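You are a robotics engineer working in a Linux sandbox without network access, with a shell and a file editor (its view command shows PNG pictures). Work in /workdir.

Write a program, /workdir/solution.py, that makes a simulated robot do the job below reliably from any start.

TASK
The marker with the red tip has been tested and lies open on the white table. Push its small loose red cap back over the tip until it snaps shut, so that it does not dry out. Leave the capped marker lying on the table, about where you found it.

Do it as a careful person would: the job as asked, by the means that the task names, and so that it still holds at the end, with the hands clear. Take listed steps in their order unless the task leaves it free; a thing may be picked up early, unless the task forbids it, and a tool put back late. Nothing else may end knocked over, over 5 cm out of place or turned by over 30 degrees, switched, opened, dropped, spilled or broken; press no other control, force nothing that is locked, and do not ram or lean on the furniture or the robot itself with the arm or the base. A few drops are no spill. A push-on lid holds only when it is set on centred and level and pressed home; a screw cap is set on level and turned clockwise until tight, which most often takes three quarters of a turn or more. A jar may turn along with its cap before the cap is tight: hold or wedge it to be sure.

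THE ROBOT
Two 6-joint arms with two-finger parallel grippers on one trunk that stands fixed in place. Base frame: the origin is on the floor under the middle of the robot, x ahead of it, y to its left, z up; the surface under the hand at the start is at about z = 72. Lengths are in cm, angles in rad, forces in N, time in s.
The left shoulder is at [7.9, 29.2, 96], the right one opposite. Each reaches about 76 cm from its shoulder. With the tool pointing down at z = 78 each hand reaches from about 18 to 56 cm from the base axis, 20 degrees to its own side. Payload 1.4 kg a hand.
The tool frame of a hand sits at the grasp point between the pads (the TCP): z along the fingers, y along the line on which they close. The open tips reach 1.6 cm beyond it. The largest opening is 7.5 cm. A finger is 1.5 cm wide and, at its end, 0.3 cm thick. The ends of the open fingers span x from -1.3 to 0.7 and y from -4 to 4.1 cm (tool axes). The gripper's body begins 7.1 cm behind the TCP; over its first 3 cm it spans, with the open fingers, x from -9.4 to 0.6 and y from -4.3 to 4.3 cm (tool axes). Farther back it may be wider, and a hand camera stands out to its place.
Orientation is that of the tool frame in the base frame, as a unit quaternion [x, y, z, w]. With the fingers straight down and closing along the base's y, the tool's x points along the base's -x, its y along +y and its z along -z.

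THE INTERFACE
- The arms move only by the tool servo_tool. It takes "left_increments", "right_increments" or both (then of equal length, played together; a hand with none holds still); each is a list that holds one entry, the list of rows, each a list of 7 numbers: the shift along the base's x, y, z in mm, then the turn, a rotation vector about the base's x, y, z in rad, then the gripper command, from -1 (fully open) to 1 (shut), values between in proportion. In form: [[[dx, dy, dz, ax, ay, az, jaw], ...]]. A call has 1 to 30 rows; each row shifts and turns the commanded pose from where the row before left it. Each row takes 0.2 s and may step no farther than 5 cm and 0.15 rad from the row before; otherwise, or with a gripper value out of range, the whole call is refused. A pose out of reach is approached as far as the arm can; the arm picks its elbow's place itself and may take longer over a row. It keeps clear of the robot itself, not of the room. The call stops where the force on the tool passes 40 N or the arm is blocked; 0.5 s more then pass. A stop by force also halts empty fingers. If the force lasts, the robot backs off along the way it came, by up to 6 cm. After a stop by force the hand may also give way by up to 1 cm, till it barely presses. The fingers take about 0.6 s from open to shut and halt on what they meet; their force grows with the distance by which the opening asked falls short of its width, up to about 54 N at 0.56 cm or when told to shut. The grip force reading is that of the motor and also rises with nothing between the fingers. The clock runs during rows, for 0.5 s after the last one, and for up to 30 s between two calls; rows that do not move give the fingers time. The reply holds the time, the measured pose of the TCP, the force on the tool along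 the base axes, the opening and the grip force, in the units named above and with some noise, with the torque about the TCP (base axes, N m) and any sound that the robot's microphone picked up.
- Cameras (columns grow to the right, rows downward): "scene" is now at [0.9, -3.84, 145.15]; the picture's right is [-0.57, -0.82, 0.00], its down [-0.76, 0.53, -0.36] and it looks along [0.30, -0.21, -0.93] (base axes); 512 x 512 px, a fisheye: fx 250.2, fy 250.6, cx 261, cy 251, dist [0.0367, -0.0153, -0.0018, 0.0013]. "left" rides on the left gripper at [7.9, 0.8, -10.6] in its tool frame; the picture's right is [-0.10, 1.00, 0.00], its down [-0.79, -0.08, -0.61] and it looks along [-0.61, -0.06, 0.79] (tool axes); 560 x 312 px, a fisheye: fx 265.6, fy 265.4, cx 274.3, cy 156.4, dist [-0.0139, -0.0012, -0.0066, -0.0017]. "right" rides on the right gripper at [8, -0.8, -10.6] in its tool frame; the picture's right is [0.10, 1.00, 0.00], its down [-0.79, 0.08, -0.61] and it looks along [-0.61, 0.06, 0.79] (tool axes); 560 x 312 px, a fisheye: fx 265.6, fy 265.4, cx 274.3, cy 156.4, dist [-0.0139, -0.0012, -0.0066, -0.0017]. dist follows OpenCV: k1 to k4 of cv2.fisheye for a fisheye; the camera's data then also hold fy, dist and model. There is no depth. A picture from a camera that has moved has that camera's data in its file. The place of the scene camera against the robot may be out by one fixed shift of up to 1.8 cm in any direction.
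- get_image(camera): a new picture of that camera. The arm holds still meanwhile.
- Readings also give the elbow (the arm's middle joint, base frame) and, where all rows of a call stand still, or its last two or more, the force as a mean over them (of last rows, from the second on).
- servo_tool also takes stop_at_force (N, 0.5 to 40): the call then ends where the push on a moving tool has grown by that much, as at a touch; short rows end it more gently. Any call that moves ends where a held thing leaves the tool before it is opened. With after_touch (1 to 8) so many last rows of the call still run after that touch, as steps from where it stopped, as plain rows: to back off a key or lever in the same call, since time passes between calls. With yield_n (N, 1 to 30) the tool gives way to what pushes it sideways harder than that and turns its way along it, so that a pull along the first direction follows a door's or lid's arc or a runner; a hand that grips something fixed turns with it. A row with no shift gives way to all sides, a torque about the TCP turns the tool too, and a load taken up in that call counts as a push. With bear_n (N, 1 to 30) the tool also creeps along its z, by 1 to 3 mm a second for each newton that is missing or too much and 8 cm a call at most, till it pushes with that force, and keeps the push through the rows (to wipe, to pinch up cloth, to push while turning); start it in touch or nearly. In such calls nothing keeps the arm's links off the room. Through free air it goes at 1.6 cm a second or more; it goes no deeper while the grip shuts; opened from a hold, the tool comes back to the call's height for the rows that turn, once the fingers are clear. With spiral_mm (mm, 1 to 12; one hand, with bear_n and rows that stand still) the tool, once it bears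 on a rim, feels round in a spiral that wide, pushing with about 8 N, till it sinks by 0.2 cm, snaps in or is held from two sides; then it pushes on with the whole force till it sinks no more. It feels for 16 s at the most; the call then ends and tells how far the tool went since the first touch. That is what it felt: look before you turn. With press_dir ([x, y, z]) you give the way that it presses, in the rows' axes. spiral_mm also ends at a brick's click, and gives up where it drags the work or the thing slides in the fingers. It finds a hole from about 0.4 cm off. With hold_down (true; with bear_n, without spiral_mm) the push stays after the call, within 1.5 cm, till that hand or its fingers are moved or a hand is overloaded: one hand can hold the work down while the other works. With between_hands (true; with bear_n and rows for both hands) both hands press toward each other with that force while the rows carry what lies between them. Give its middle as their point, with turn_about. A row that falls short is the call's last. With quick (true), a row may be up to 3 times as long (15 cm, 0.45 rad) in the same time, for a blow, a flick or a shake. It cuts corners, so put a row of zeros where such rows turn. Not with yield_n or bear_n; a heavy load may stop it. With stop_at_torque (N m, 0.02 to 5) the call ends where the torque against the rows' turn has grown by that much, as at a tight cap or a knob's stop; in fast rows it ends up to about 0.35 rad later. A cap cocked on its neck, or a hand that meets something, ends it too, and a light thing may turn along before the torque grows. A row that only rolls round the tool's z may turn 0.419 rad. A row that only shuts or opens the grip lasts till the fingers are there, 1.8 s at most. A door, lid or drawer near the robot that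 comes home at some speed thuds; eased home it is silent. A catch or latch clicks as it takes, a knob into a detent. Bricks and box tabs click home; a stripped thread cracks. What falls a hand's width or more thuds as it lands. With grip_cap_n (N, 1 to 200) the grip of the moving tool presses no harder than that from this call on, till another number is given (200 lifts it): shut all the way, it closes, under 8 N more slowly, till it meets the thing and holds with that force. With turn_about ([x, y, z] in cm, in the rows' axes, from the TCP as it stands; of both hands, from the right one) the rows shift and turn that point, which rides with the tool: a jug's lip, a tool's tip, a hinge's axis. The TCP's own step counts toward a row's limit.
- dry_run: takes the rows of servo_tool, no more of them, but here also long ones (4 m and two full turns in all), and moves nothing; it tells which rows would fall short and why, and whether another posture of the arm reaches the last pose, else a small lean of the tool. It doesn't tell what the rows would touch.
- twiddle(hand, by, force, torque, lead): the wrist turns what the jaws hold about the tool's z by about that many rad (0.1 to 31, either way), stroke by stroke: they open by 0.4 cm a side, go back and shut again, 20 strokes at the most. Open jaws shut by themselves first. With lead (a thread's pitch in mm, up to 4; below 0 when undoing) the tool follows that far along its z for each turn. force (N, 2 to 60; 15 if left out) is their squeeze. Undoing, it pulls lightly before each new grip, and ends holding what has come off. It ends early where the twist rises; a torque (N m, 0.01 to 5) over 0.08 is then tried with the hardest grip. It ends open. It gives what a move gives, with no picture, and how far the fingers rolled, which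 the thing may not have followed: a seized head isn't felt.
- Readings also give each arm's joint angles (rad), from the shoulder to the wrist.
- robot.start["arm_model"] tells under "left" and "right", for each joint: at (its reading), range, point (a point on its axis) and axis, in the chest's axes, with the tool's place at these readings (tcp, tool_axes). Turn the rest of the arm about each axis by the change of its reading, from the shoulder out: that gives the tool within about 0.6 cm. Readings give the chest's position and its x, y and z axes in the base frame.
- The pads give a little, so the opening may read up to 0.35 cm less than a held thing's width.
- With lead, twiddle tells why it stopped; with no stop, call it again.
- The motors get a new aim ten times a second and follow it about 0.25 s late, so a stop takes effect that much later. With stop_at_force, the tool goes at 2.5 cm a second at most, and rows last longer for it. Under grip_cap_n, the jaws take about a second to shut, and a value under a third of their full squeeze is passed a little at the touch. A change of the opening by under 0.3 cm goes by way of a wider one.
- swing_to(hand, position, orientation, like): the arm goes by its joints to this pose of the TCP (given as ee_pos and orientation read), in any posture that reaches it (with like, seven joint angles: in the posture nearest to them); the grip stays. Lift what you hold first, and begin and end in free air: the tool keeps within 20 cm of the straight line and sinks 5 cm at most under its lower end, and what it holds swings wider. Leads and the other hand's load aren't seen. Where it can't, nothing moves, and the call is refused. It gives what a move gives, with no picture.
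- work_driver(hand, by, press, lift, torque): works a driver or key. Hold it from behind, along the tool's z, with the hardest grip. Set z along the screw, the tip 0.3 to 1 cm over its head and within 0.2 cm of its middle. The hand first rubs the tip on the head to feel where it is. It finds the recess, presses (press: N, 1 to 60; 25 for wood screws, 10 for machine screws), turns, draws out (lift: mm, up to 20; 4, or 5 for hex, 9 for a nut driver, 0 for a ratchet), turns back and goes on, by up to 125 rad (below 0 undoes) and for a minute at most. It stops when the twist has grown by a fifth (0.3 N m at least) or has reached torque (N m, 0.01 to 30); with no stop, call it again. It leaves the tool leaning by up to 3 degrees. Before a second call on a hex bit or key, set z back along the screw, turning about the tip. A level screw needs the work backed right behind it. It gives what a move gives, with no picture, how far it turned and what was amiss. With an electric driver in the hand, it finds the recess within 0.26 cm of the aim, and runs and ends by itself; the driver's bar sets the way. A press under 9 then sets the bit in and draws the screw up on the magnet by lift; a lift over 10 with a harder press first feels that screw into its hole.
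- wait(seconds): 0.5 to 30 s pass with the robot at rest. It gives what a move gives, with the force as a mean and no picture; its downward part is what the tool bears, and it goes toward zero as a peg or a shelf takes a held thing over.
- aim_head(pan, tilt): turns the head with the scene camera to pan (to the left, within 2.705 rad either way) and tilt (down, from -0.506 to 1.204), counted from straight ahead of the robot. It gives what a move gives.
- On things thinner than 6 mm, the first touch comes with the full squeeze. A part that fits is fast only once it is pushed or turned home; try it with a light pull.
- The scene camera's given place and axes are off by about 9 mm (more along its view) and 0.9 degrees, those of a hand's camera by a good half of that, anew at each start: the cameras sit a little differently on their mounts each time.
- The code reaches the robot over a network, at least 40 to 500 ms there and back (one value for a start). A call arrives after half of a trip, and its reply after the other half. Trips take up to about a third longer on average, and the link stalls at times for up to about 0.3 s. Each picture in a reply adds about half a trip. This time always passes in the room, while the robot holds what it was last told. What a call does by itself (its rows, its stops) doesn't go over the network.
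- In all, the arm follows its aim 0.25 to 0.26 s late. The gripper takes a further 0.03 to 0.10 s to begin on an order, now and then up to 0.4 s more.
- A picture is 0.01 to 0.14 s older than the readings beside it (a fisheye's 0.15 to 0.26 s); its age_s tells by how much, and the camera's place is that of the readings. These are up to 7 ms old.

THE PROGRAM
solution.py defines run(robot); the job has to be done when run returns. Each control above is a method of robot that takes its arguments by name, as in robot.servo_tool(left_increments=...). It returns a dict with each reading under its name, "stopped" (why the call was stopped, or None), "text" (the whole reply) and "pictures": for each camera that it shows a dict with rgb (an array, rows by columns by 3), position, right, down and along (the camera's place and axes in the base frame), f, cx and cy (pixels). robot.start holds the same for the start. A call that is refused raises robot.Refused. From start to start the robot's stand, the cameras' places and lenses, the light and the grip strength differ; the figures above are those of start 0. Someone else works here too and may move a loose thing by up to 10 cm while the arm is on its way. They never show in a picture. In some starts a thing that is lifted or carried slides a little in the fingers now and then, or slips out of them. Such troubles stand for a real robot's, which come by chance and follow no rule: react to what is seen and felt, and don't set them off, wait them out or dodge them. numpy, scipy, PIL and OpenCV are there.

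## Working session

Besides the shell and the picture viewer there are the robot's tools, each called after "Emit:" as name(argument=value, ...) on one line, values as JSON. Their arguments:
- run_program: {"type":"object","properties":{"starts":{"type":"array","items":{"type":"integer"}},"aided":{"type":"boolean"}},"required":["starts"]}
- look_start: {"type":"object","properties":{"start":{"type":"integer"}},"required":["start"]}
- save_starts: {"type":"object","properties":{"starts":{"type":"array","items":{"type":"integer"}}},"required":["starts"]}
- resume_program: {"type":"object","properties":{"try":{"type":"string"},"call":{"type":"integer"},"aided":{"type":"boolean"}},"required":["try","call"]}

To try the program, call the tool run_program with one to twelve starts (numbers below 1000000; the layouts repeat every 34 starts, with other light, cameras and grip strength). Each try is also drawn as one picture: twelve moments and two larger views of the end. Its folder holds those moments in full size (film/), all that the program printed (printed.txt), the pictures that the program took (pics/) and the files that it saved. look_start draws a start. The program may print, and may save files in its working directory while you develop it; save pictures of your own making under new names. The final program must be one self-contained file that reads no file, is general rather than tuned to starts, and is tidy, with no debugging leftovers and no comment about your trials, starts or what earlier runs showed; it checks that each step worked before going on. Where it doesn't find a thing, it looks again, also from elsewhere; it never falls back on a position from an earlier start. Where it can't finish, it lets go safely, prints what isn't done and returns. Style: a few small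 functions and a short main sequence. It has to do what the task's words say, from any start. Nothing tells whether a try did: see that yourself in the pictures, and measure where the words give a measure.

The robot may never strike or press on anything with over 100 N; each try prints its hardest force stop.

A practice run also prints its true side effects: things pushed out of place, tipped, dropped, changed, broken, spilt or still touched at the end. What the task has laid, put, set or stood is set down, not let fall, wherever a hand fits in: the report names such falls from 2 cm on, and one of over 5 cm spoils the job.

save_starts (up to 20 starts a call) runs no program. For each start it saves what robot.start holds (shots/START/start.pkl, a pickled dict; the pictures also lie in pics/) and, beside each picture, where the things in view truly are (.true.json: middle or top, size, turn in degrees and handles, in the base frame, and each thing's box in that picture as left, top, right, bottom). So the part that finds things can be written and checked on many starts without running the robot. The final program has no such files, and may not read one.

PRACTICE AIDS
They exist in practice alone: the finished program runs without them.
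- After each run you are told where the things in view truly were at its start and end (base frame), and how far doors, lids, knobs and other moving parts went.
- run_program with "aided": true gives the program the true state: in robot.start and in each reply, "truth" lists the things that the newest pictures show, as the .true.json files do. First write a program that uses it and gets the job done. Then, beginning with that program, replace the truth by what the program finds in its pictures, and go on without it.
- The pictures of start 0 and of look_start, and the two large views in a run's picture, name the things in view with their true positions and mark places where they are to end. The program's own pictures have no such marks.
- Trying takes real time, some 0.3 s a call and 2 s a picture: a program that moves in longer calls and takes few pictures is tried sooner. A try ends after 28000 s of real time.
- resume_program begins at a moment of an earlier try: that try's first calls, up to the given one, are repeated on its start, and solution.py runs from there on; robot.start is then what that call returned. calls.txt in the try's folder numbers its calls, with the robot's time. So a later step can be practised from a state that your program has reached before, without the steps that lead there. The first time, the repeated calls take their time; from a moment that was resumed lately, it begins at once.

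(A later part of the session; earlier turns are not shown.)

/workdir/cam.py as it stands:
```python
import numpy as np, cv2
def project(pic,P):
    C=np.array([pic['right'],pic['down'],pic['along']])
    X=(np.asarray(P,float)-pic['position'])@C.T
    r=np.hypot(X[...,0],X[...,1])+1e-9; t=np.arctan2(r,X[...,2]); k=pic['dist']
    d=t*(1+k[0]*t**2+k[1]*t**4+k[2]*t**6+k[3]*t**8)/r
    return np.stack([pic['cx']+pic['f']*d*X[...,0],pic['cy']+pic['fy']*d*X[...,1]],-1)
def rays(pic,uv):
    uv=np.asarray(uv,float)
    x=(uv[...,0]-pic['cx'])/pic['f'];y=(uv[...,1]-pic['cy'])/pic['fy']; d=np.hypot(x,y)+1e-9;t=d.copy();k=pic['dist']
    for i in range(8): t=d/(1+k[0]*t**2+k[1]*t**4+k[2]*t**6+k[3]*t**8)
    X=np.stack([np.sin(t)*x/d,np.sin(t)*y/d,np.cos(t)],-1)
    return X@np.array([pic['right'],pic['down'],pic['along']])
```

```bash
cd /workdir; grep -v " to \[" runs/007_start1/printed.txt | sed -E 's/([0-9]\.[0-9]{2})[0-9]+/\1/g' | cut -c1-170 | awk '/pull/{printf "%s/%s/%s ",$3,$4,$5;next}{print}'; python3 - <<'E'
import glob,cv2,numpy as np
fs=sorted(glob.glob('runs/007_start1/pics/*right.png'))[-27:]
a=[cv2.resize(cv2.imread(f)[0:150,230:340],None,fx=2,fy=2,interpolation=cv2.INTER_CUBIC) for f in fs]
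cv2.imwrite('pics/m.png',np.clip(np.vstack([np.hstack(a[k::3]) for k in range(2)])*1.6,0,255).astype(np.uint8))
E
```

```text
=== case (0, 0) [ 0.26 -0.41  0.87] 0
   truth right [('marker', [39.0, -9.2, 78.0], -142.0, 60), ('marker cap', [34.7, -2.9, 82.4], -62.0, 60)]
      ['heard: snap']
    left [36.57, -5.7, 81.15] [0.65, 0.67, 0.0, 2.32, -0.88, 1.23, 1.36] F [-4.0, 4.9, 4.0] [-0.08, -0.12, 0.03] w 1.55 54.9
    right [38.67, -8.57, 79.13] [0.28, 0.80, 0.0, 1.66, 0.79, 1.09, 1.31] F [-5.4, -2.8, 2.0] [-0.02, 0.06, -0.01] w 1.42 54.9
   truth right [('marker', [39.7, -10.2, 77.6], -143.0, 62), ('marker cap', [37.1, -6.1, 80.3], -62.0, 60)]
  SNAP 5 dist 5.55
4.10/-3.34/-2.16 4.19/-4.67/0.24 4.42/-5.88/0.81 4.50/-8.82/2.35 4.61/-12.48/5.33 4.71/-10.08/5.66 4.75/-12.09/7.17 4.86/-14.53/7.77       ['heard: pop']
9.31/-3.88/1.05    truth right [('marker', [38.9, -9.2, 78.5], -144.0, 66), ('marker cap', [33.6, -1.4, 83.1], -61.0, 59)]
=== case (0.3, 0) [ 0.26 -0.41  0.87] 0
   truth right [('marker', [39.3, -9.5, 78.0], -144.0, 68), ('marker cap', [34.4, -2.8, 82.4], -61.0, 59)]
    left [36.73, -6.4, 80.07] [0.66, 0.72, 0.0, 2.27, -0.86, 1.23, 1.37] F [-6.3, 10.3, 7.1] [0.05, -0.06, 0.02] w 1.55 54.6
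    right [40.35, -10.75, 77.5] [0.26, 0.80, 0.0, 1.66, 0.75, 1.22, 1.30] F [-0.3, -8.2, -2.1] [0.03, -0.01, -0.05] w 1.42 54.9
   truth right [('marker', [41.5, -12.9, 76.3], -146.0, 78), ('marker cap', [37.3, -6.8, 79.2], -60.0, 58)]
  SNAP None dist 7.95
6.23/1.09/-5.57 6.33/2.75/-4.30 6.42/0.98/-3.08 6.53/-0.55/-2.54 6.65/-1.89/-1.67 6.74/-2.95/-0.90 7.08/-4.87/-0.37    truth right [('marker', [39.5, -9.8, 77.8], -144.0, 69), ('marker cap', [34.8, -3.8, 81.5], -61.0, 59)]
=== case (0, 0.3) [ 0.26 -0.41  0.87] 0
   truth right [('marker', [38.8, -9.3, 78.3], -144.0, 66), ('marker cap', [34.8, -2.8, 82.5], -61.0, 59)]
    left [36.86, -6.27, 80.31] [0.65, 0.71, 0.0, 2.26, -0.83, 1.21, 1.36] F [-7.1, 11.7, 8.9] [0.09, -0.02, -0.03] w 1.55 54.9
    right [40.09, -10.73, 77.66] [0.26, 0.80, 0.0, 1.66, 0.76, 1.21, 1.30] F [2.1, -8.7, -3.3] [0.05, 0.0, -0.01] w 1.42 55.0
   truth right [('marker', [41.2, -12.9, 76.4], -146.0, 77), ('marker cap', [37.3, -6.7, 79.5], -60.0, 58)]
  SNAP None dist 7.95
6.18/4.57/-7.33 6.26/1.89/-5.92 6.38/-0.85/-5.91 6.45/-1.43/-4.95 6.56/-1.13/-4.12 6.69/-4.58/-3.11 6.77/-3.23/-1.53 7.18/-7.08/-1.30    truth right [('marker', [38.9, -9.4, 78.2], -144.0, 66), ('marker cap', [34.6, -3.2, 82.2], -61.0, 59)]
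=== case (0, 0) [ 0.26 -0.41  0.87] 10
   truth right [('marker', [39.0, -9.3, 78.2], -144.0, 67), ('marker cap', [34.4, -3.1, 82.4], -61.0, 60)]
    left [36.79, -6.71, 79.96] [0.75, 0.70, 0.0, 2.34, -0.95, 1.48, 1.42] F [-5.0, 9.1, 5.4] [-0.21, -0.18, -0.06] w 1.55 55.5
    right [39.37, -9.43, 78.47] [0.27, 0.80, 0.0, 1.66, 0.78, 1.14, 1.30] F [4.5, -5.4, -2.9] [0.27, 0.12, 0.09] w 1.42 55.1
   truth right [('marker', [40.5, -11.3, 77.1], -145.0, 72), ('marker cap', [37.5, -6.9, 79.1], -61.0, 59)]
  SNAP None dist 5.68
4.01/0.33/-6.88 4.11/-2.14/-4.87 4.23/-2.31/-3.93 4.36/-3.38/-3.90 4.87/-3.80/-2.27 5.64/-3.26/-2.73 6.47/-3.98/-1.52 7.38/-3.52/-1.66    truth right [('marker', [38.9, -9.6, 78.1], -143.0, 67), ('marker cap', [34.3, -3.2, 81.8], -60.0, 59)]
=== case (0, 0) [-0.84 -0.54  0.  ] 10
   truth right [('marker', [39.1, -9.4, 78.2], -144.0, 67), ('marker cap', [34.7, -2.7, 82.2], -63.0, 70)]
    left [36.91, -6.16, 79.69] [0.64, 0.88, 0.0, 2.32, -1.26, 1.18, 1.42] F [-6.7, 11.0, 6.7] [0.03, -0.04, 0.04] w 1.55 54.9
    right [40.48, -10.93, 77.6] [0.25, 0.79, 0.0, 1.66, 0.75, 1.22, 1.31] F [5.7, -7.5, -4.2] [0.07, -0.02, 0.03] w 1.42 55.3
   truth right [('marker', [41.6, -13.1, 76.4], -147.0, 77), ('marker cap', [37.5, -6.6, 79.0], -61.0, 70)]
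  SNAP None dist 8.11
6.28/5.10/-9.14 6.39/2.24/-8.56 6.50/2.36/-7.65 6.61/0.08/-6.33 6.70/-0.19/-4.97 6.78/-1.92/-3.66 6.64/-2.73/-3.50 7.41/-3.80/-2.33    truth right [('marker', [39.4, -9.6, 78.0], -144.0, 68), ('marker cap', [34.4, -3.0, 81.2], -60.0, 68)]
=== case (0, 0) [-0.84 -0.54  0.  ] -10
   truth right [('marker', [39.0, -9.3, 78.3], -144.0, 67), ('marker cap', [34.8, -2.8, 82.5], -60.0, 49)]
    left [37.13, -6.51, 80.63] [0.67, 0.63, 0.0, 2.15, -0.47, 1.27, 1.32] F [-4.5, 9.6, 4.8] [-0.25, -0.21, -0.01] w 1.55 55.4
    right [39.35, -9.64, 78.56] [0.27, 0.79, 0.0, 1.66, 0.78, 1.14, 1.31] F [1.3, -7.1, -2.1] [0.36, 0.21, -0.02] w 1.42 55.1
   truth right [('marker', [40.4, -11.6, 77.2], -146.0, 72), ('marker cap', [37.5, -6.8, 79.6], -60.0, 49)]
  SNAP None dist 6.09
4.41/1.58/-5.95 4.52/-2.59/-3.51 4.60/-4.26/-3.05 4.69/-2.82/-1.32 4.75/-6.86/-0.72 5.65/-4.91/-0.85 6.49/-5.42/-0.37 7.32/-7.26/-1.50    truth right [('marker', [38.9, -9.6, 78.2], -144.0, 66), ('marker cap', [34.8, -3.2, 82.3], -60.0, 49)]
=== case (0, 0) [ 0.26 -0.41  0.87] -10
   truth right [('marker', [39.1, -9.3, 78.2], -143.0, 66), ('marker cap', [35.0, -2.6, 82.2], -61.0, 60)]
    left [37.3, -6.21, 80.19] [0.59, 0.77, 0.0, 2.15, -0.72, 0.99, 1.31] F [-7.2, 9.1, 8.2] [-0.01, -0.06, 0.11] w 1.55 54.7
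    right [39.23, -9.52, 78.6] [0.27, 0.79, 0.0, 1.66, 0.79, 1.14, 1.30] F [0.4, -6.5, -2.0] [0.17, 0.09, -0.05] w 1.42 54.6
   truth right [('marker', [40.3, -11.4, 77.3], -145.0, 71), ('marker cap', [37.6, -6.7, 79.4], -59.0, 60)]
  SNAP None dist 5.81
4.17/4.44/-4.97 4.23/-1.00/-3.35 4.29/-2.33/-2.89 4.36/-2.31/-0.73 4.62/-4.47/-0.61 5.36/-3.38/-0.97 6.32/-4.33/-0.42 7.29/-6.22/-1.05    truth right [('marker', [39.0, -9.5, 78.2], -143.0, 66), ('marker cap', [34.8, -2.9, 82.0], -60.0, 60)]
=== case (0, 0) [ 0.26 -0.41  0.87] 18
   truth right [('marker', [39.2, -9.3, 78.3], -143.0, 66), ('marker cap', [34.2, -3.2, 81.9], -61.0, 61)]
    left [36.83, -7.0, 80.32] [0.83, 0.68, 0.0, 2.36, -0.98, 1.72, 1.46] F [-6.6, 9.3, 7.5] [0.09, -0.06, 0.08] w 1.55 54.9
    right [41.07, -10.65, 77.69] [0.25, 0.79, 0.0, 1.66, 0.73, 1.21, 1.31] F [1.3, -7.8, -4.1] [-0.06, -0.04, 0.02] w 1.42 54.8
   truth right [('marker', [42.3, -12.8, 76.5], -146.0, 76), ('marker cap', [37.7, -7.1, 79.4], -61.0, 61)]
  SNAP None dist 7.87
6.01/3.53/-7.25 6.11/2.07/-6.03 6.24/0.53/-4.81 6.32/0.90/-3.23 6.39/0.40/-3.71 6.48/-2.37/-2.77 6.61/-4.96/-1.12 7.45/-5.63/-0.99    truth right [('marker', [39.5, -9.6, 78.2], -144.0, 67), ('marker cap', [34.3, -3.5, 82.1], -61.0, 61)]
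=== case (0, 0) [-0.84 -0.54  0.  ] -18
   truth right [('marker', [39.0, -9.2, 78.3], -143.0, 66), ('marker cap', [34.7, -3.0, 82.7], -60.0, 41)]
    left [37.07, -6.48, 80.89] [0.69, 0.60, 0.0, 2.04, -0.19, 1.31, 1.30] F [-4.9, 9.6, 6.5] [-0.18, -0.29, -0.03] w 1.55 55.2
    right [39.49, -9.72, 78.36] [0.27, 0.80, 0.0, 1.66, 0.78, 1.15, 1.31] F [1.3, -5.5, -2.4] [0.35, 0.23, 0.01] w 1.42 54.6
   truth right [('marker', [40.6, -11.7, 77.1], -145.0, 72), ('marker cap', [37.5, -6.6, 79.8], -60.0, 41)]
  SNAP None dist 6.55
4.81/4.74/-5.28 4.89/0.43/-5.99 5.01/-1.45/-3.15 5.11/-1.68/-1.68 5.22/-7.76/-1.17 5.59/-4.31/-1.45 6.42/-3.84/-0.29 7.24/-7.11/-0.82    truth right [('marker', [38.9, -9.6, 78.1], -143.0, 66), ('marker cap', [34.6, -3.2, 82.1], -60.0, 41)]
```

View /workdir/pics/m.png

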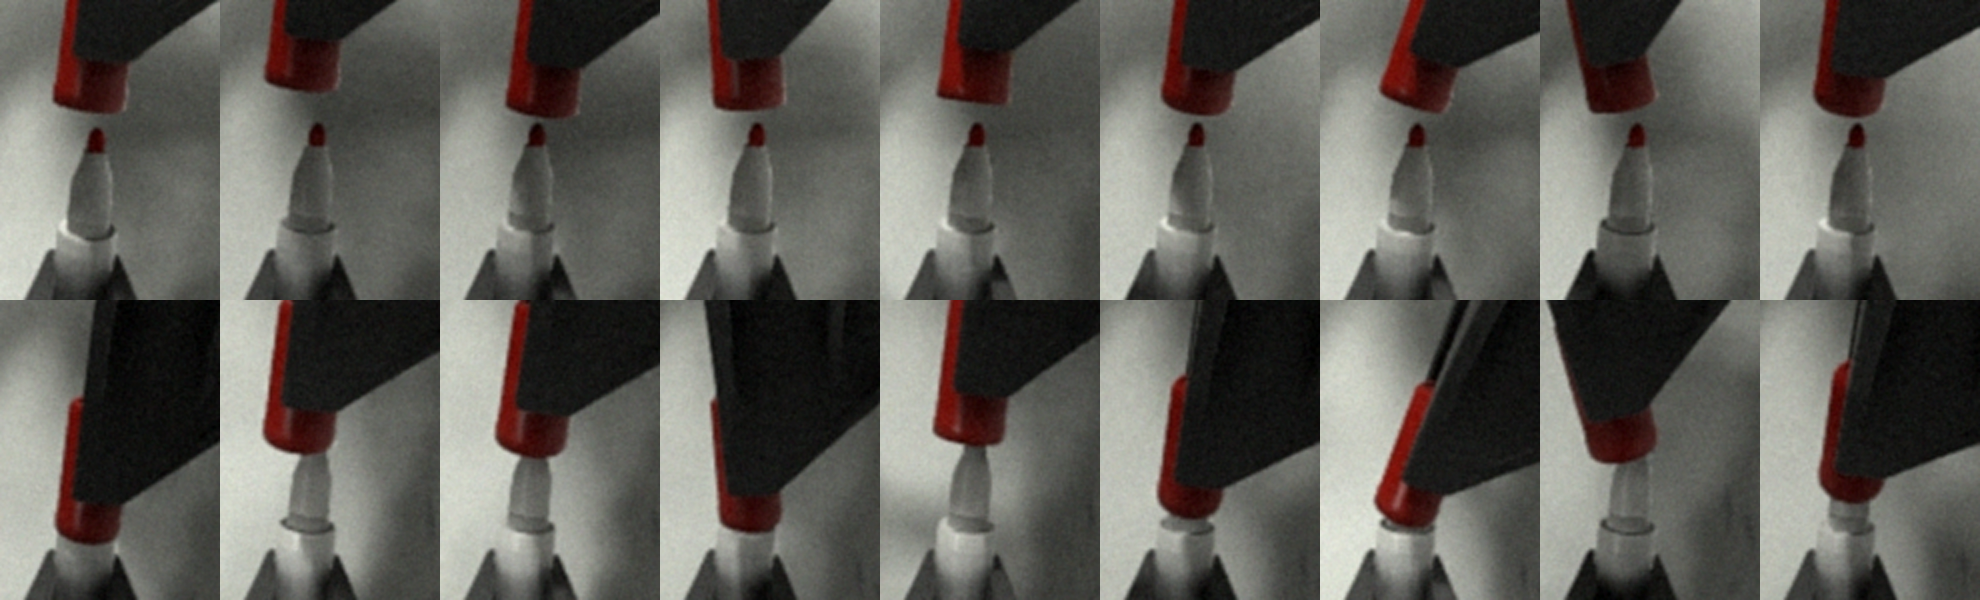

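```bash
cd /workdir; cat > an5.py <<'E'
import pickle,json,numpy as np,cv2
from cam import *
from scipy.spatial.transform import Rotation as Rot
np.set_printoptions(precision=2,suppress=True,linewidth=200)
def tip(gray,u):
    x0,y0=int(u[0])-30,int(u[1])-30
    w=cv2.resize(cv2.GaussianBlur(gray[y0:y0+70,x0:x0+60],(0,0),0.7),None,fx=4,fy=4,interpolation=cv2.INTER_CUBIC)
    dark=np.percentile(w[200:],15); bright=np.percentile(w[:140],60)
    n,lab,st,_=cv2.connectedComponentsWithStats((w<(dark+bright)/2).astype(np.uint8))
    k=np.bincount(lab[-8:].ravel())[1:].argmax()+1
    ys,xs=np.nonzero(lab==k); top=ys.min()
    s=ys<top+20
    return np.array([x0+(xs[s].mean()+.5)/4-.5,y0+(top+.5)/4-.5]),s.sum()/16
res={'left':[],'right':[]};ims=[]
for i in range(34):
    s=pickle.load(open(f'shots/{i}/start.pkl','rb'))
    for c in ['left','right']:
        p=s['pictures'][c]; g=p['rgb'].astype(np.float32).max(2)
        R=Rot.from_quat(s[c+'_orientation']).as_matrix(); t=np.array(s[c+'_ee_pos'])
        us=project(p,[t+R@[0.5,y,1.6] for y in(-3.9,3.9)])
        (a,na),(b,nb)=tip(g,us[0]),tip(g,us[1])
        cp=R.T@(p['position']-t)
        res[c].append([i,*a,*b,na,nb,np.linalg.norm(a-b),np.degrees(np.arctan2(*(b-a)[::-1])),*cp])
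for c in res:
    r=np.array(res[c]);print(r);ok=(abs(r[:,5]-np.median(r[:,5]))<8)&(abs(r[:,6]-np.median(r[:,6]))<8)&(abs(r[:,8]-np.median(r[:,8]))<2)
    print(c,ok.sum(),r[ok].mean(0),r[ok].std(0))
    print(np.corrcoef(r[ok][:,[1,2,7,9,10,11]].T))
    p=s['pictures'][c];R=Rot.from_quat(s[c+'_orientation']).as_matrix();m=r[ok].mean(0)
    d=rays(p,m[1:5].reshape(2,2))@R; cp=m[9:]
    for y in(3.85,3.9,3.95):print([cp+dd*(yy-cp[1])/dd[1] for dd,yy in zip(d,(-y,y))])
    print([cp+dd*(1.6-cp[2])/dd[2] for dd in d])
E
python3 an5.py
```

```text
[[  0.   195.79 120.62 338.33 108.38  32.    29.25 143.06  -4.91   8.01   0.66 -10.63]
 [  1.   205.99 129.12 341.51 117.12  29.75  29.81 136.06  -5.06   7.98   0.83 -10.66]
 [  2.   195.84 138.38 337.74 126.12  32.69  32.56 142.43  -4.93   8.04   0.8  -10.64]
 [  3.   193.89 133.12 333.58 119.62  32.88  33.12 140.34  -5.52   7.93   0.65 -10.64]
 [  4.   197.27 131.88 340.61 118.88  32.69  31.81 143.92  -5.18   8.01   0.68 -10.65]
 [  5.   202.85 131.62 352.25 119.12  32.5   37.   149.92  -4.78   7.95   0.93 -10.64]
 [  6.   217.89 130.62 352.75 121.12  54.19  33.81 135.2   -4.03   7.97   0.92 -10.65]
 [  7.   205.47 129.12 350.73 116.88  32.19  34.19 145.78  -4.82   7.97   0.69 -10.63]
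 [  8.   196.57 140.12 348.69 128.88  34.94  32.69 152.53  -4.23   7.89   0.88 -10.66]
 [  9.   209.29 137.62 346.09 125.38  27.5   31.   137.35  -5.12   8.     0.87 -10.68]
 [ 10.   201.05 135.12 346.47 122.62  35.44  33.56 145.96  -4.91   7.99   0.71 -10.64]
 [ 11.   200.74 139.62 338.61 128.88  30.31  30.19 138.29  -4.46   8.     0.65 -10.63]
 [ 12.   196.4  119.62 342.38 107.62  37.44  31.75 146.48  -4.7    8.09   0.73 -10.61]
 [ 13.   200.09 135.38 338.77 123.12  30.5   32.12 139.23  -5.05   7.94   0.7  -10.67]
 [ 14.   204.56 135.38 337.72 124.38  33.    30.88 133.61  -4.72   7.95   0.9  -10.64]
 [ 15.   192.25 124.38 338.61 111.38  34.31  31.81 146.93  -5.08   7.82   0.85 -10.65]
 [ 16.   205.16 130.12 358.06 118.62  30.62  34.25 153.33  -4.3    7.83   0.77 -10.65]
 [ 17.   195.09 131.38 334.81 119.12  31.38  31.25 140.25  -5.01   7.87   0.9  -10.66]
 [ 18.   197.26 133.88 339.57 124.38  33.88  30.38 142.63  -3.82   8.04   0.68 -10.64]
 [ 19.   215.56 127.12 342.5  124.88  46.12  35.   126.95  -1.02   8.07   0.74 -10.66]
 [ 20.   197.99 138.12 330.53 125.88  31.94  30.06 133.11  -5.28   7.98   0.7  -10.64]
 [ 21.   203.69 132.12 347.66 120.12  32.62  31.25 144.46  -4.76   7.86   0.73 -10.66]
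 [ 22.   208.51 135.88 350.29 125.62  34.62  31.81 142.15  -4.14   8.12   0.77 -10.64]
 [ 23.   196.04 126.62 345.34 119.88  21.31  31.75 149.45  -2.59   7.98   0.63 -10.66]
 [ 24.   201.58 138.12 336.24 127.62  29.94  28.94 135.07  -4.46   7.94   0.88 -10.62]
 [ 25.   203.54 133.88 339.12 122.62  33.19  33.19 136.04  -4.74   7.93   0.91 -10.63]
 [ 26.   204.82 130.38 344.11 119.12  30.94  29.75 139.74  -4.62   7.85   0.84 -10.63]
 [ 27.   195.38 134.62 340.   122.88  34.5   30.75 145.1   -4.64   8.06   0.71 -10.65]
 [ 28.   203.8  148.62 339.66 136.88  31.56  29.81 136.37  -4.94   8.09   0.81 -10.66]
 [ 29.   212.25 131.12 360.97 118.88  36.81  34.62 149.23  -4.71   8.06   0.82 -10.66]
 [ 30.   204.25 123.62 338.18 125.12  43.    29.5  133.93   0.64   8.01   0.68 -10.65]
 [ 31.   176.46 125.62 348.23 127.88  14.94  33.88 171.78   0.75   7.82   0.76 -10.66]
 [ 32.   202.61 120.88 347.94 121.12  11.94  31.69 145.33   0.1    7.91   0.6  -10.68]
 [ 33.   206.7  125.62 345.18 129.88  42.06  35.06 138.55   1.76   8.03   0.84 -10.66]]
left 27 [ 14.33 201.   133.31 342.71 121.49  32.6   31.77 142.2   -4.77   7.97   0.78 -10.64] [8.78 5.06 5.87 7.12 6.18 2.18 1.85 5.45 0.36 0.08 0.09 0.01]
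[[ 1.    0.19 -0.09  0.15  0.29 -0.24]
 [ 0.19  1.   -0.37  0.18  0.14 -0.35]
 [-0.09 -0.37  1.   -0.15 -0.06 -0.04]
 [ 0.15  0.18 -0.15  1.   -0.31  0.12]
 [ 0.29  0.14 -0.06 -0.31  1.   -0.17]
 [-0.24 -0.35 -0.04  0.12 -0.17  1.  ]]
[array([ 0.91, -3.85,  1.03]), array([0.42, 3.85, 1.82])]
[array([ 0.83, -3.9 ,  1.16]), array([0.3 , 3.9 , 2.02])]
[array([ 0.76, -3.95,  1.28]), array([0.18, 3.95, 2.22])]
[array([ 0.56, -4.08,  1.6 ]), array([0.55, 3.8 , 1.6 ])]
[[  0.   197.24 122.88 343.05 134.38  30.38  33.44 146.27   4.51   7.97  -0.8  -10.47]
 [  1.   182.45 105.62 338.43 131.62  71.75  31.44 158.13   9.46   7.94  -0.8  -10.51]
 [  2.   198.6  117.12 345.71 131.12  45.88  34.56 147.77   5.44   7.95  -0.77 -10.52]
 [  3.   205.18 116.88 351.76 129.12  34.    34.31 147.08   4.78   7.94  -0.78 -10.47]
 [  4.   192.77 105.38 338.85 131.12  74.25  32.81 148.33  10.     7.94  -0.81 -10.46]
 [  5.   196.28 111.38 346.36 130.38 118.38  31.75 151.28   7.21   7.95  -0.79 -10.41]
 [  6.   214.24 120.38 360.13 134.38  29.12  30.69 146.56   5.48   7.98  -0.76 -10.43]
 [  7.   194.42 134.62 337.   146.38  32.44  30.5  143.06   4.71   7.96  -0.82 -10.44]
 [  8.   185.94  98.88 339.32 133.12  82.06  31.5  157.16  12.59   7.93  -0.79 -10.52]
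 [  9.   181.39 119.62 345.12 139.88  38.56  29.38 164.98   7.05   7.95  -0.75 -10.47]
 [ 10.   192.32 130.12 351.49 137.12  59.62  43.5  159.33   2.52   7.97  -0.78 -10.49]
 [ 11.   194.7  128.38 336.89 140.38  32.44  30.88 142.69   4.82   7.95  -0.77 -10.44]
 [ 12.   197.33 109.62 338.48 133.88 116.06  31.12 143.21   9.75   7.97  -0.82 -10.48]
 [ 13.   208.28 110.88 337.19 144.88  77.38  33.56 133.33  14.77   7.93  -0.78 -10.53]
 [ 14.   222.96 110.12 341.24 140.12  42.94  31.56 122.02  14.23   7.55  -0.76  -9.95]
 [ 15.   200.39 117.12 345.46 118.12  32.06  10.75 145.08   0.39   7.93  -0.78 -10.49]
 [ 16.   184.04 105.88 342.74 132.62  72.81  33.69 160.94   9.57   7.95  -0.78 -10.48]
 [ 17.   202.53 126.88 352.28 139.12  31.94  33.81 150.26   4.68   7.94  -0.79 -10.49]
 [ 18.   191.55 120.62 356.28 133.38  51.    35.   165.22   4.43   7.98  -0.79 -10.42]
 [ 19.   200.35 123.38 341.08 135.88  29.69  30.31 141.28   5.08   7.94  -0.81 -10.49]
 [ 20.   190.25 121.38 332.23 131.88  32.81  31.12 142.37   4.23   7.94  -0.75 -10.49]
 [ 21.   187.68 105.62 356.44 125.12  68.56  35.38 169.88   6.59   7.93  -0.76 -10.49]
 [ 22.   201.16 122.12 345.42 133.88  32.56  38.12 144.74   4.66   7.94  -0.77 -10.42]
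 [ 23.   190.17 117.88 336.13 126.12  32.12  20.25 146.19   3.24   7.96  -0.8  -10.47]
 [ 24.   204.85 107.62 347.15 121.62  30.81  32.56 142.99   5.62   8.14  -0.81 -10.37]
 [ 25.   189.15 117.38 349.78 130.12  70.56  32.94 161.14   4.54   7.92  -0.78 -10.47]
 [ 26.   208.89 121.88 353.84 134.38  43.5   35.25 145.49   4.93   7.94  -0.8  -10.43]
 [ 27.   203.23 120.38 339.07 131.88  30.19  32.69 136.33   4.84   7.96  -0.77 -10.44]
 [ 28.   209.17 107.88 338.66 128.62  10.5   31.75 131.14   9.1    7.93  -0.78 -10.4 ]
 [ 29.   198.62 121.38 348.47 134.12  46.19  33.19 150.39   4.86   7.96  -0.8  -10.49]
 [ 30.   205.97 122.38 340.27 133.12  29.5   27.69 134.74   4.58   7.98  -0.75 -10.5 ]
 [ 31.   201.84 104.38 350.43 116.38  33.25  34.   149.08   4.62   8.02  -0.8  -10.39]
 [ 32.   196.53 111.38 351.89 123.88  34.44  34.62 155.86   4.6    7.96  -0.82 -10.42]
 [ 33.   197.94 125.88 341.13 137.38  32.88  31.06 143.65   4.59   7.96  -0.77 -10.47]]
right 15 [ 18.8  200.69 120.59 344.65 132.64  31.76  32.39 144.46   4.79   7.97  -0.78 -10.45] [10.73  5.66  7.63  7.27  7.34  1.63  2.39  5.05  0.35  0.05  0.02  0.04]
[[ 1.   -0.31 -0.07  0.3   0.18  0.2 ]
 [-0.31  1.   -0.34 -0.61  0.25 -0.62]
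 [-0.07 -0.34  1.   -0.06 -0.51  0.31]
 [ 0.3  -0.61 -0.06  1.   -0.29  0.68]
 [ 0.18  0.25 -0.51 -0.29  1.   -0.43]
 [ 0.2  -0.62  0.31  0.68 -0.43  1.  ]]
[array([ 1.17, -3.85,  0.88]), array([0.64, 3.85, 1.72])]
[array([ 1.06, -3.9 ,  1.06]), array([0.56, 3.9 , 1.85])]
[array([ 0.95, -3.95,  1.25]), array([0.48, 3.95, 1.98])]
[array([ 0.73, -4.05,  1.6 ]), array([0.71, 3.81, 1.6 ])]
```

```bash
cd /workdir; ls; ls runs; cat lib0.py; cat cam.py; cat kin.py
```

```text
an1.py
an2.py
an3.py
an4.py
an5.py
cam.py
kin.py
lib0.py
mont.py
pics
runs
shots
solution.py
start0
summ.py
003_start1
004_start1
005_start1
006_start1
007_start1
import numpy as np, cv2, pickle
from scipy.spatial.transform import Rotation as Rot
np.set_printoptions(precision=2,suppress=True,linewidth=200)
DOWN=np.array([[-1.,0,0],[0,1,0],[0,0,-1]])
def rv(ax,deg): return Rot.from_rotvec(np.array(ax,float)/np.linalg.norm(ax)*np.radians(deg)).as_matrix()
def frame(x,z): return np.array([x,np.cross(z,x),z]).T
class Arms:
    def __init__(s,robot):
        s.r=robot; s.last=robot.start; s.log=[robot.start]
        s.jaw={h:(-1 if s.last[h+'_grip_width']>7 else 1) for h in('left','right')}
    def pose(s,h):
        return np.array(s.last[h+'_ee_pos']),Rot.from_quat(s.last[h+'_orientation']).as_matrix()
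    def rows(s,h,rows,**kw):
        s.last=r=s.r.servo_tool(**{h+'_increments':[[list(map(float,x)) for x in rows]]},**kw)
        s.log.append(dict(s.last,rows=(h,rows,kw)))
        ex=[l for l in r['text'].split('\n') if not l.startswith(('left_','right_','clock','chest','head','left joints','right joints'))]
        if ex: print('     ',ex)
        return s.last
    def pic(s,c):
        r=s.r.get_image(camera=c); r=dict(r); r['state']=s.last; s.log.append(r)
        if 'truth' in r:
            s.T={t['name']:t for t in r['truth'] if t['name']=='marker' or (t['name']=='marker cap' and t['centre'][1]<35 and t['centre'][0]<70)}
            print('   truth',c,[(t['name'],t['centre'],t['yaw'],t['tilt']) for t in s.T.values()])
        return r
    def save(s): pickle.dump(s.log,open('log.pkl','wb'))
    def show(s):
        for h in('left','right'):
            r=s.last;print('   ',h,r[h+'_ee_pos'],r[h+'_joint angles'],'F',r[h+'_contact_force'],r[h+'_moment'],'w',r[h+'_grip_width'],r[h+'_grip_force'])
    def shift(s,h,d,a=(0,0,0),step=3.0,still=0,**kw):
        d=np.array(d,float);a=np.array(a,float)
        n=int(max(1,np.ceil(np.linalg.norm(d)/step),np.ceil(np.linalg.norm(a)/0.13)))
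        return s.rows(h,[[*(d*10/n),*(a/n),s.jaw[h]]]*n+[[0]*6+[s.jaw[h]]]*still,**kw)
    def move(s,h,p,R=None,jaw=None,step=3.0,still=0,fix=0,**kw):
        if jaw is not None:s.jaw[h]=jaw
        if R is None:R=s.pose(h)[1]
        if p is None:p=s.pose(h)[0]
        p=np.array(p,float)
        for i in range(1+fix):
            p0,R0=s.pose(h)
            if i and np.linalg.norm(p-p0)<0.1:break
            r=s.shift(h,p-p0,Rot.from_matrix(R@R0.T).as_rotvec(),step,still,**kw)
            p1,R1=s.pose(h)
            print(h,'to',p,'err',p1-p,Rot.from_matrix(R1@R.T).as_rotvec(degrees=True),'F',r[h+'_contact_force'],'w',r[h+'_grip_width'],r[h+'_grip_force'],r['stopped'],r['clock'])
        return r
import numpy as np, cv2
def project(pic,P):
    C=np.array([pic['right'],pic['down'],pic['along']])
    X=(np.asarray(P,float)-pic['position'])@C.T
    r=np.hypot(X[...,0],X[...,1])+1e-9; t=np.arctan2(r,X[...,2]); k=pic['dist']
    d=t*(1+k[0]*t**2+k[1]*t**4+k[2]*t**6+k[3]*t**8)/r
    return np.stack([pic['cx']+pic['f']*d*X[...,0],pic['cy']+pic['fy']*d*X[...,1]],-1)
def rays(pic,uv):
    uv=np.asarray(uv,float)
    x=(uv[...,0]-pic['cx'])/pic['f'];y=(uv[...,1]-pic['cy'])/pic['fy']; d=np.hypot(x,y)+1e-9;t=d.copy();k=pic['dist']
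    for i in range(8): t=d/(1+k[0]*t**2+k[1]*t**4+k[2]*t**6+k[3]*t**8)
    X=np.stack([np.sin(t)*x/d,np.sin(t)*y/d,np.cos(t)],-1)
    return X@np.array([pic['right'],pic['down'],pic['along']])
import numpy as np
from scipy.spatial.transform import Rotation as Rot
J=[0,1,3,4,5,6]
class Kin:
    def __init__(s,start,h):
        m=start['arm_model'][h]; C=np.array(start['chest axes']).T; c=np.array(start['chest position'])
        s.at=np.array(m['at'])[J]; s.rng=np.array(m['range'])[J]
        s.pt=np.array(m['point'])[J]@C.T+c; s.ax=np.array(m['axis'])[J]@C.T; s.ax/=np.linalg.norm(s.ax,axis=1)[:,None]
        s.tcp=C@m['tcp']+c; s.R=Rot.from_matrix(C@np.array(m['tool_axes']).T).as_matrix()
    def fk(s,q,jac=False):
        R=np.eye(3);t=np.zeros(3);A=[];P=[]
        for a,p,d in zip(s.ax,s.pt,q-s.at):
            A.append(R@a);P.append(R@p+t)
            r=Rot.from_rotvec(a*d).as_matrix(); t=t+R@(p-r@p); R=R@r
        x=R@s.tcp+t
        if jac:
            A=np.array(A);P=np.array(P)
            return x,R@s.R,np.vstack([np.cross(A,x-P).T,A.T]),P
        return x,R@s.R
    def ik(s,p,R,q0,it=40):
        q=np.array(q0,float);W=np.array([1,1,1,20,20,20.])
        for i in range(it):
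            x,r,Jm,_=s.fk(q,True)
            e=np.r_[p-x,Rot.from_matrix(R@r.T).as_rotvec()]*W
            if np.linalg.norm(e)<1e-3:break
            Jm=Jm*W[:,None]
            d=np.linalg.solve(Jm.T@Jm+0.3*np.eye(6),Jm.T@e)
            q=np.clip(q+d/max(1,abs(d).max()/0.3),s.rng[:,0],s.rng[:,1])
        return q,np.linalg.norm(e)
```

```bash
cd /workdir; cat solution.py; cat an5.py; cat mont.py; ls runs/006_start1 runs/006_start1/pics; nproc; python3 -c "import cv2, scipy, numpy; print(cv2.__version__, scipy.__version__, numpy.__version__)"
```

```text
import numpy as np, cv2, pickle
from scipy.spatial.transform import Rotation as Rot
np.set_printoptions(precision=2,suppress=True,linewidth=200)
DOWN=np.array([[-1.,0,0],[0,1,0],[0,0,-1]])
def rv(ax,deg): return Rot.from_rotvec(np.array(ax,float)/np.linalg.norm(ax)*np.radians(deg)).as_matrix()
def frame(x,z): return np.array([x,np.cross(z,x),z]).T
class Arms:
    def __init__(s,robot):
        s.r=robot; s.last=robot.start; s.log=[robot.start]
        s.jaw={h:(-1 if s.last[h+'_grip_width']>7 else 1) for h in('left','right')}
    def pose(s,h):
        return np.array(s.last[h+'_ee_pos']),Rot.from_quat(s.last[h+'_orientation']).as_matrix()
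    def rows(s,h,rows,**kw):
        s.last=r=s.r.servo_tool(**{h+'_increments':[[list(map(float,x)) for x in rows]]},**kw)
        s.log.append(dict(s.last,rows=(h,rows,kw)))
        ex=[l for l in r['text'].split('\n') if not l.startswith(('left_','right_','clock','chest','head','left joints','right joints'))]
        if ex: print('     ',ex)
        return s.last
    def pic(s,c):
        r=s.r.get_image(camera=c); r=dict(r); r['state']=s.last; s.log.append(r)
        if 'truth' in r:
            s.T={t['name']:t for t in r['truth'] if t['name']=='marker' or (t['name']=='marker cap' and t['centre'][1]<35 and t['centre'][0]<70)}
            print('   truth',c,[(t['name'],t['centre'],t['yaw'],t['tilt']) for t in s.T.values()])
        return r
    def save(s): pickle.dump(s.log,open('log.pkl','wb'))
    def show(s):
        for h in('left','right'):
            r=s.last;print('   ',h,r[h+'_ee_pos'],r[h+'_joint angles'],'F',r[h+'_contact_force'],r[h+'_moment'],'w',r[h+'_grip_width'],r[h+'_grip_force'])
    def shift(s,h,d,a=(0,0,0),step=3.0,still=0,**kw):
        d=np.array(d,float);a=np.array(a,float)
        n=int(max(1,np.ceil(np.linalg.norm(d)/step),np.ceil(np.linalg.norm(a)/0.13)))
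        return s.rows(h,[[*(d*10/n),*(a/n),s.jaw[h]]]*n+[[0]*6+[s.jaw[h]]]*still,**kw)
    def move(s,h,p,R=None,jaw=None,step=3.0,still=0,fix=0,**kw):
        if jaw is not None:s.jaw[h]=jaw
        if R is None:R=s.pose(h)[1]
        if p is None:p=s.pose(h)[0]
        p=np.array(p,float)
        for i in range(1+fix):
            p0,R0=s.pose(h)
            if i and np.linalg.norm(p-p0)<0.1:break
            r=s.shift(h,p-p0,Rot.from_matrix(R@R0.T).as_rotvec(),step,still,**kw)
            p1,R1=s.pose(h)
            print(h,'to',p,'err',p1-p,Rot.from_matrix(R1@R.T).as_rotvec(degrees=True),'F',r[h+'_contact_force'],'w',r[h+'_grip_width'],r[h+'_grip_force'],r['stopped'],r['clock'])
        return r
def axis(yaw,e):
    a=np.radians(yaw);b=np.radians(e)
    u=np.array([np.cos(a)*np.cos(b),np.sin(a)*np.cos(b),np.sin(b)]);side=np.array([-np.sin(a),np.cos(a),0]);return u,side,np.cross(u,side)
def run(robot):
    A=Arms(robot)
    um,side,up=axis(123,29)
    p0,R0=A.pose('left'); pr,Rr=A.pose('right'); mouth=p0+R0[:,2]*3
    for off,ax,deg in [((0,0),up,0),((0.3,0),up,0),((0,0.3),up,0),((0,0),up,10),((0,0),side,10),((0,0),side,-10),((0,0),up,-10),((0,0),up,18),((0,0),side,-18)]:
        print('=== case',off,ax,deg)
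        R=rv(ax,deg)@R0; p=mouth+off[0]*side+off[1]*up-R[:,2]*3
        A.move('right',pr,Rr,fix=1)
        A.move('left',p+um*2,R)
        A.move('left',p,R,fix=2)
        A.pic('right')
        snap=None
        for i in range(8):
            r=A.shift('left',-0.8*um,step=0.27)
            if 'snap' in r['text']: snap=i;break
        A.show();A.pic('right')
        print('  SNAP',snap,'dist',np.linalg.norm(np.array(A.T['marker cap']['centre'])-A.T['marker']['centre']))
        back=0
        for i in range(14):
            r=A.shift('left',0.8*um,step=0.27)
            print('  pull',i,(A.pose('left')[0]-A.pose('right')[0])@um,np.array(r['left_contact_force'])@um,np.array(r['right_contact_force'])@um)
            if (A.pose('left')[0]-A.pose('right')[0])@um>7.0:break
        A.pic('right')
    A.save()
import pickle,json,numpy as np,cv2
from cam import *
from scipy.spatial.transform import Rotation as Rot
np.set_printoptions(precision=2,suppress=True,linewidth=200)
def tip(gray,u):
    x0,y0=int(u[0])-30,int(u[1])-30
    w=cv2.resize(cv2.GaussianBlur(gray[y0:y0+70,x0:x0+60],(0,0),0.7),None,fx=4,fy=4,interpolation=cv2.INTER_CUBIC)
    dark=np.percentile(w[200:],15); bright=np.percentile(w[:140],60)
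    n,lab,st,_=cv2.connectedComponentsWithStats((w<(dark+bright)/2).astype(np.uint8))
    k=np.bincount(lab[-8:].ravel())[1:].argmax()+1
    ys,xs=np.nonzero(lab==k); top=ys.min()
    s=ys<top+20
    return np.array([x0+(xs[s].mean()+.5)/4-.5,y0+(top+.5)/4-.5]),s.sum()/16
res={'left':[],'right':[]};ims=[]
for i in range(34):
    s=pickle.load(open(f'shots/{i}/start.pkl','rb'))
    for c in ['left','right']:
        p=s['pictures'][c]; g=p['rgb'].astype(np.float32).max(2)
        R=Rot.from_quat(s[c+'_orientation']).as_matrix(); t=np.array(s[c+'_ee_pos'])
        us=project(p,[t+R@[0.5,y,1.6] for y in(-3.9,3.9)])
        (a,na),(b,nb)=tip(g,us[0]),tip(g,us[1])
        cp=R.T@(p['position']-t)
        res[c].append([i,*a,*b,na,nb,np.linalg.norm(a-b),np.degrees(np.arctan2(*(b-a)[::-1])),*cp])
for c in res:
    r=np.array(res[c]);print(r);ok=(abs(r[:,5]-np.median(r[:,5]))<8)&(abs(r[:,6]-np.median(r[:,6]))<8)&(abs(r[:,8]-np.median(r[:,8]))<2)
    print(c,ok.sum(),r[ok].mean(0),r[ok].std(0))
    print(np.corrcoef(r[ok][:,[1,2,7,9,10,11]].T))
    p=s['pictures'][c];R=Rot.from_quat(s[c+'_orientation']).as_matrix();m=r[ok].mean(0)
    d=rays(p,m[1:5].reshape(2,2))@R; cp=m[9:]
    for y in(3.85,3.9,3.95):print([cp+dd*(yy-cp[1])/dd[1] for dd,yy in zip(d,(-y,y))])
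    print([cp+dd*(1.6-cp[2])/dd[2] for dd in d])
import sys,glob,numpy as np,cv2
out=sys.argv[1]; sc=float(sys.argv[2]); cols=int(sys.argv[3]); fs=sys.argv[4:]
ims=[]
for f in fs:
    im=cv2.imread(f); im=cv2.resize(im,None,fx=sc,fy=sc,interpolation=cv2.INTER_CUBIC)
    cv2.putText(im,'/'.join(f.split('/')[-3::2]),(5,18),0,0.55,(0,255,255),1); ims.append(im)
H=max(i.shape[0] for i in ims);W=max(i.shape[1] for i in ims)
ims=[cv2.copyMakeBorder(i,0,H-i.shape[0],0,W-i.shape[1],0) for i in ims]
while len(ims)%cols: ims.append(ims[0]*0)
cv2.imwrite(out,np.vstack([np.hstack(ims[r:r+cols]) for r in range(0,len(ims),cols)]))
runs/006_start1:
calls.txt
film
film.png
log.pkl
pics
printed.txt
solution.py

runs/006_start1/pics:
000_left.json
000_left.png
000_right.json
000_right.png
000_scene.json
000_scene.png
017_right.json
017_right.png
027_left.json
027_left.png
029_left.json
029_left.png
031_left.json
031_left.png
032_right.json
032_right.png
035_right.json
035_right.png
036_left.json
036_left.png
038_right.json
038_right.png
039_left.json
039_left.png
041_right.json
041_right.png
042_left.json
042_left.png
045_right.json
045_right.png
046_left.json
046_left.png
048_right.json
048_right.png
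049_left.json
049_left.png
051_right.json
051_right.png
052_left.json
052_left.png
055_right.json
055_right.png
056_left.json
056_left.png
058_right.json
058_right.png
059_left.json
059_left.png
061_right.json
061_right.png
062_left.json
062_left.png
065_right.json
065_right.png
066_left.json
066_left.png
068_right.json
068_right.png
069_left.json
069_left.png
071_right.json
071_right.png
072_left.json
072_left.png
075_right.json
075_right.png
076_left.json
076_left.png
078_right.json
078_right.png
079_left.json
079_left.png
081_right.json
081_right.png
082_left.json
082_left.png
085_right.json
085_right.png
086_left.json
086_left.png
2
4.12.0 1.16.1 2.3.5
```

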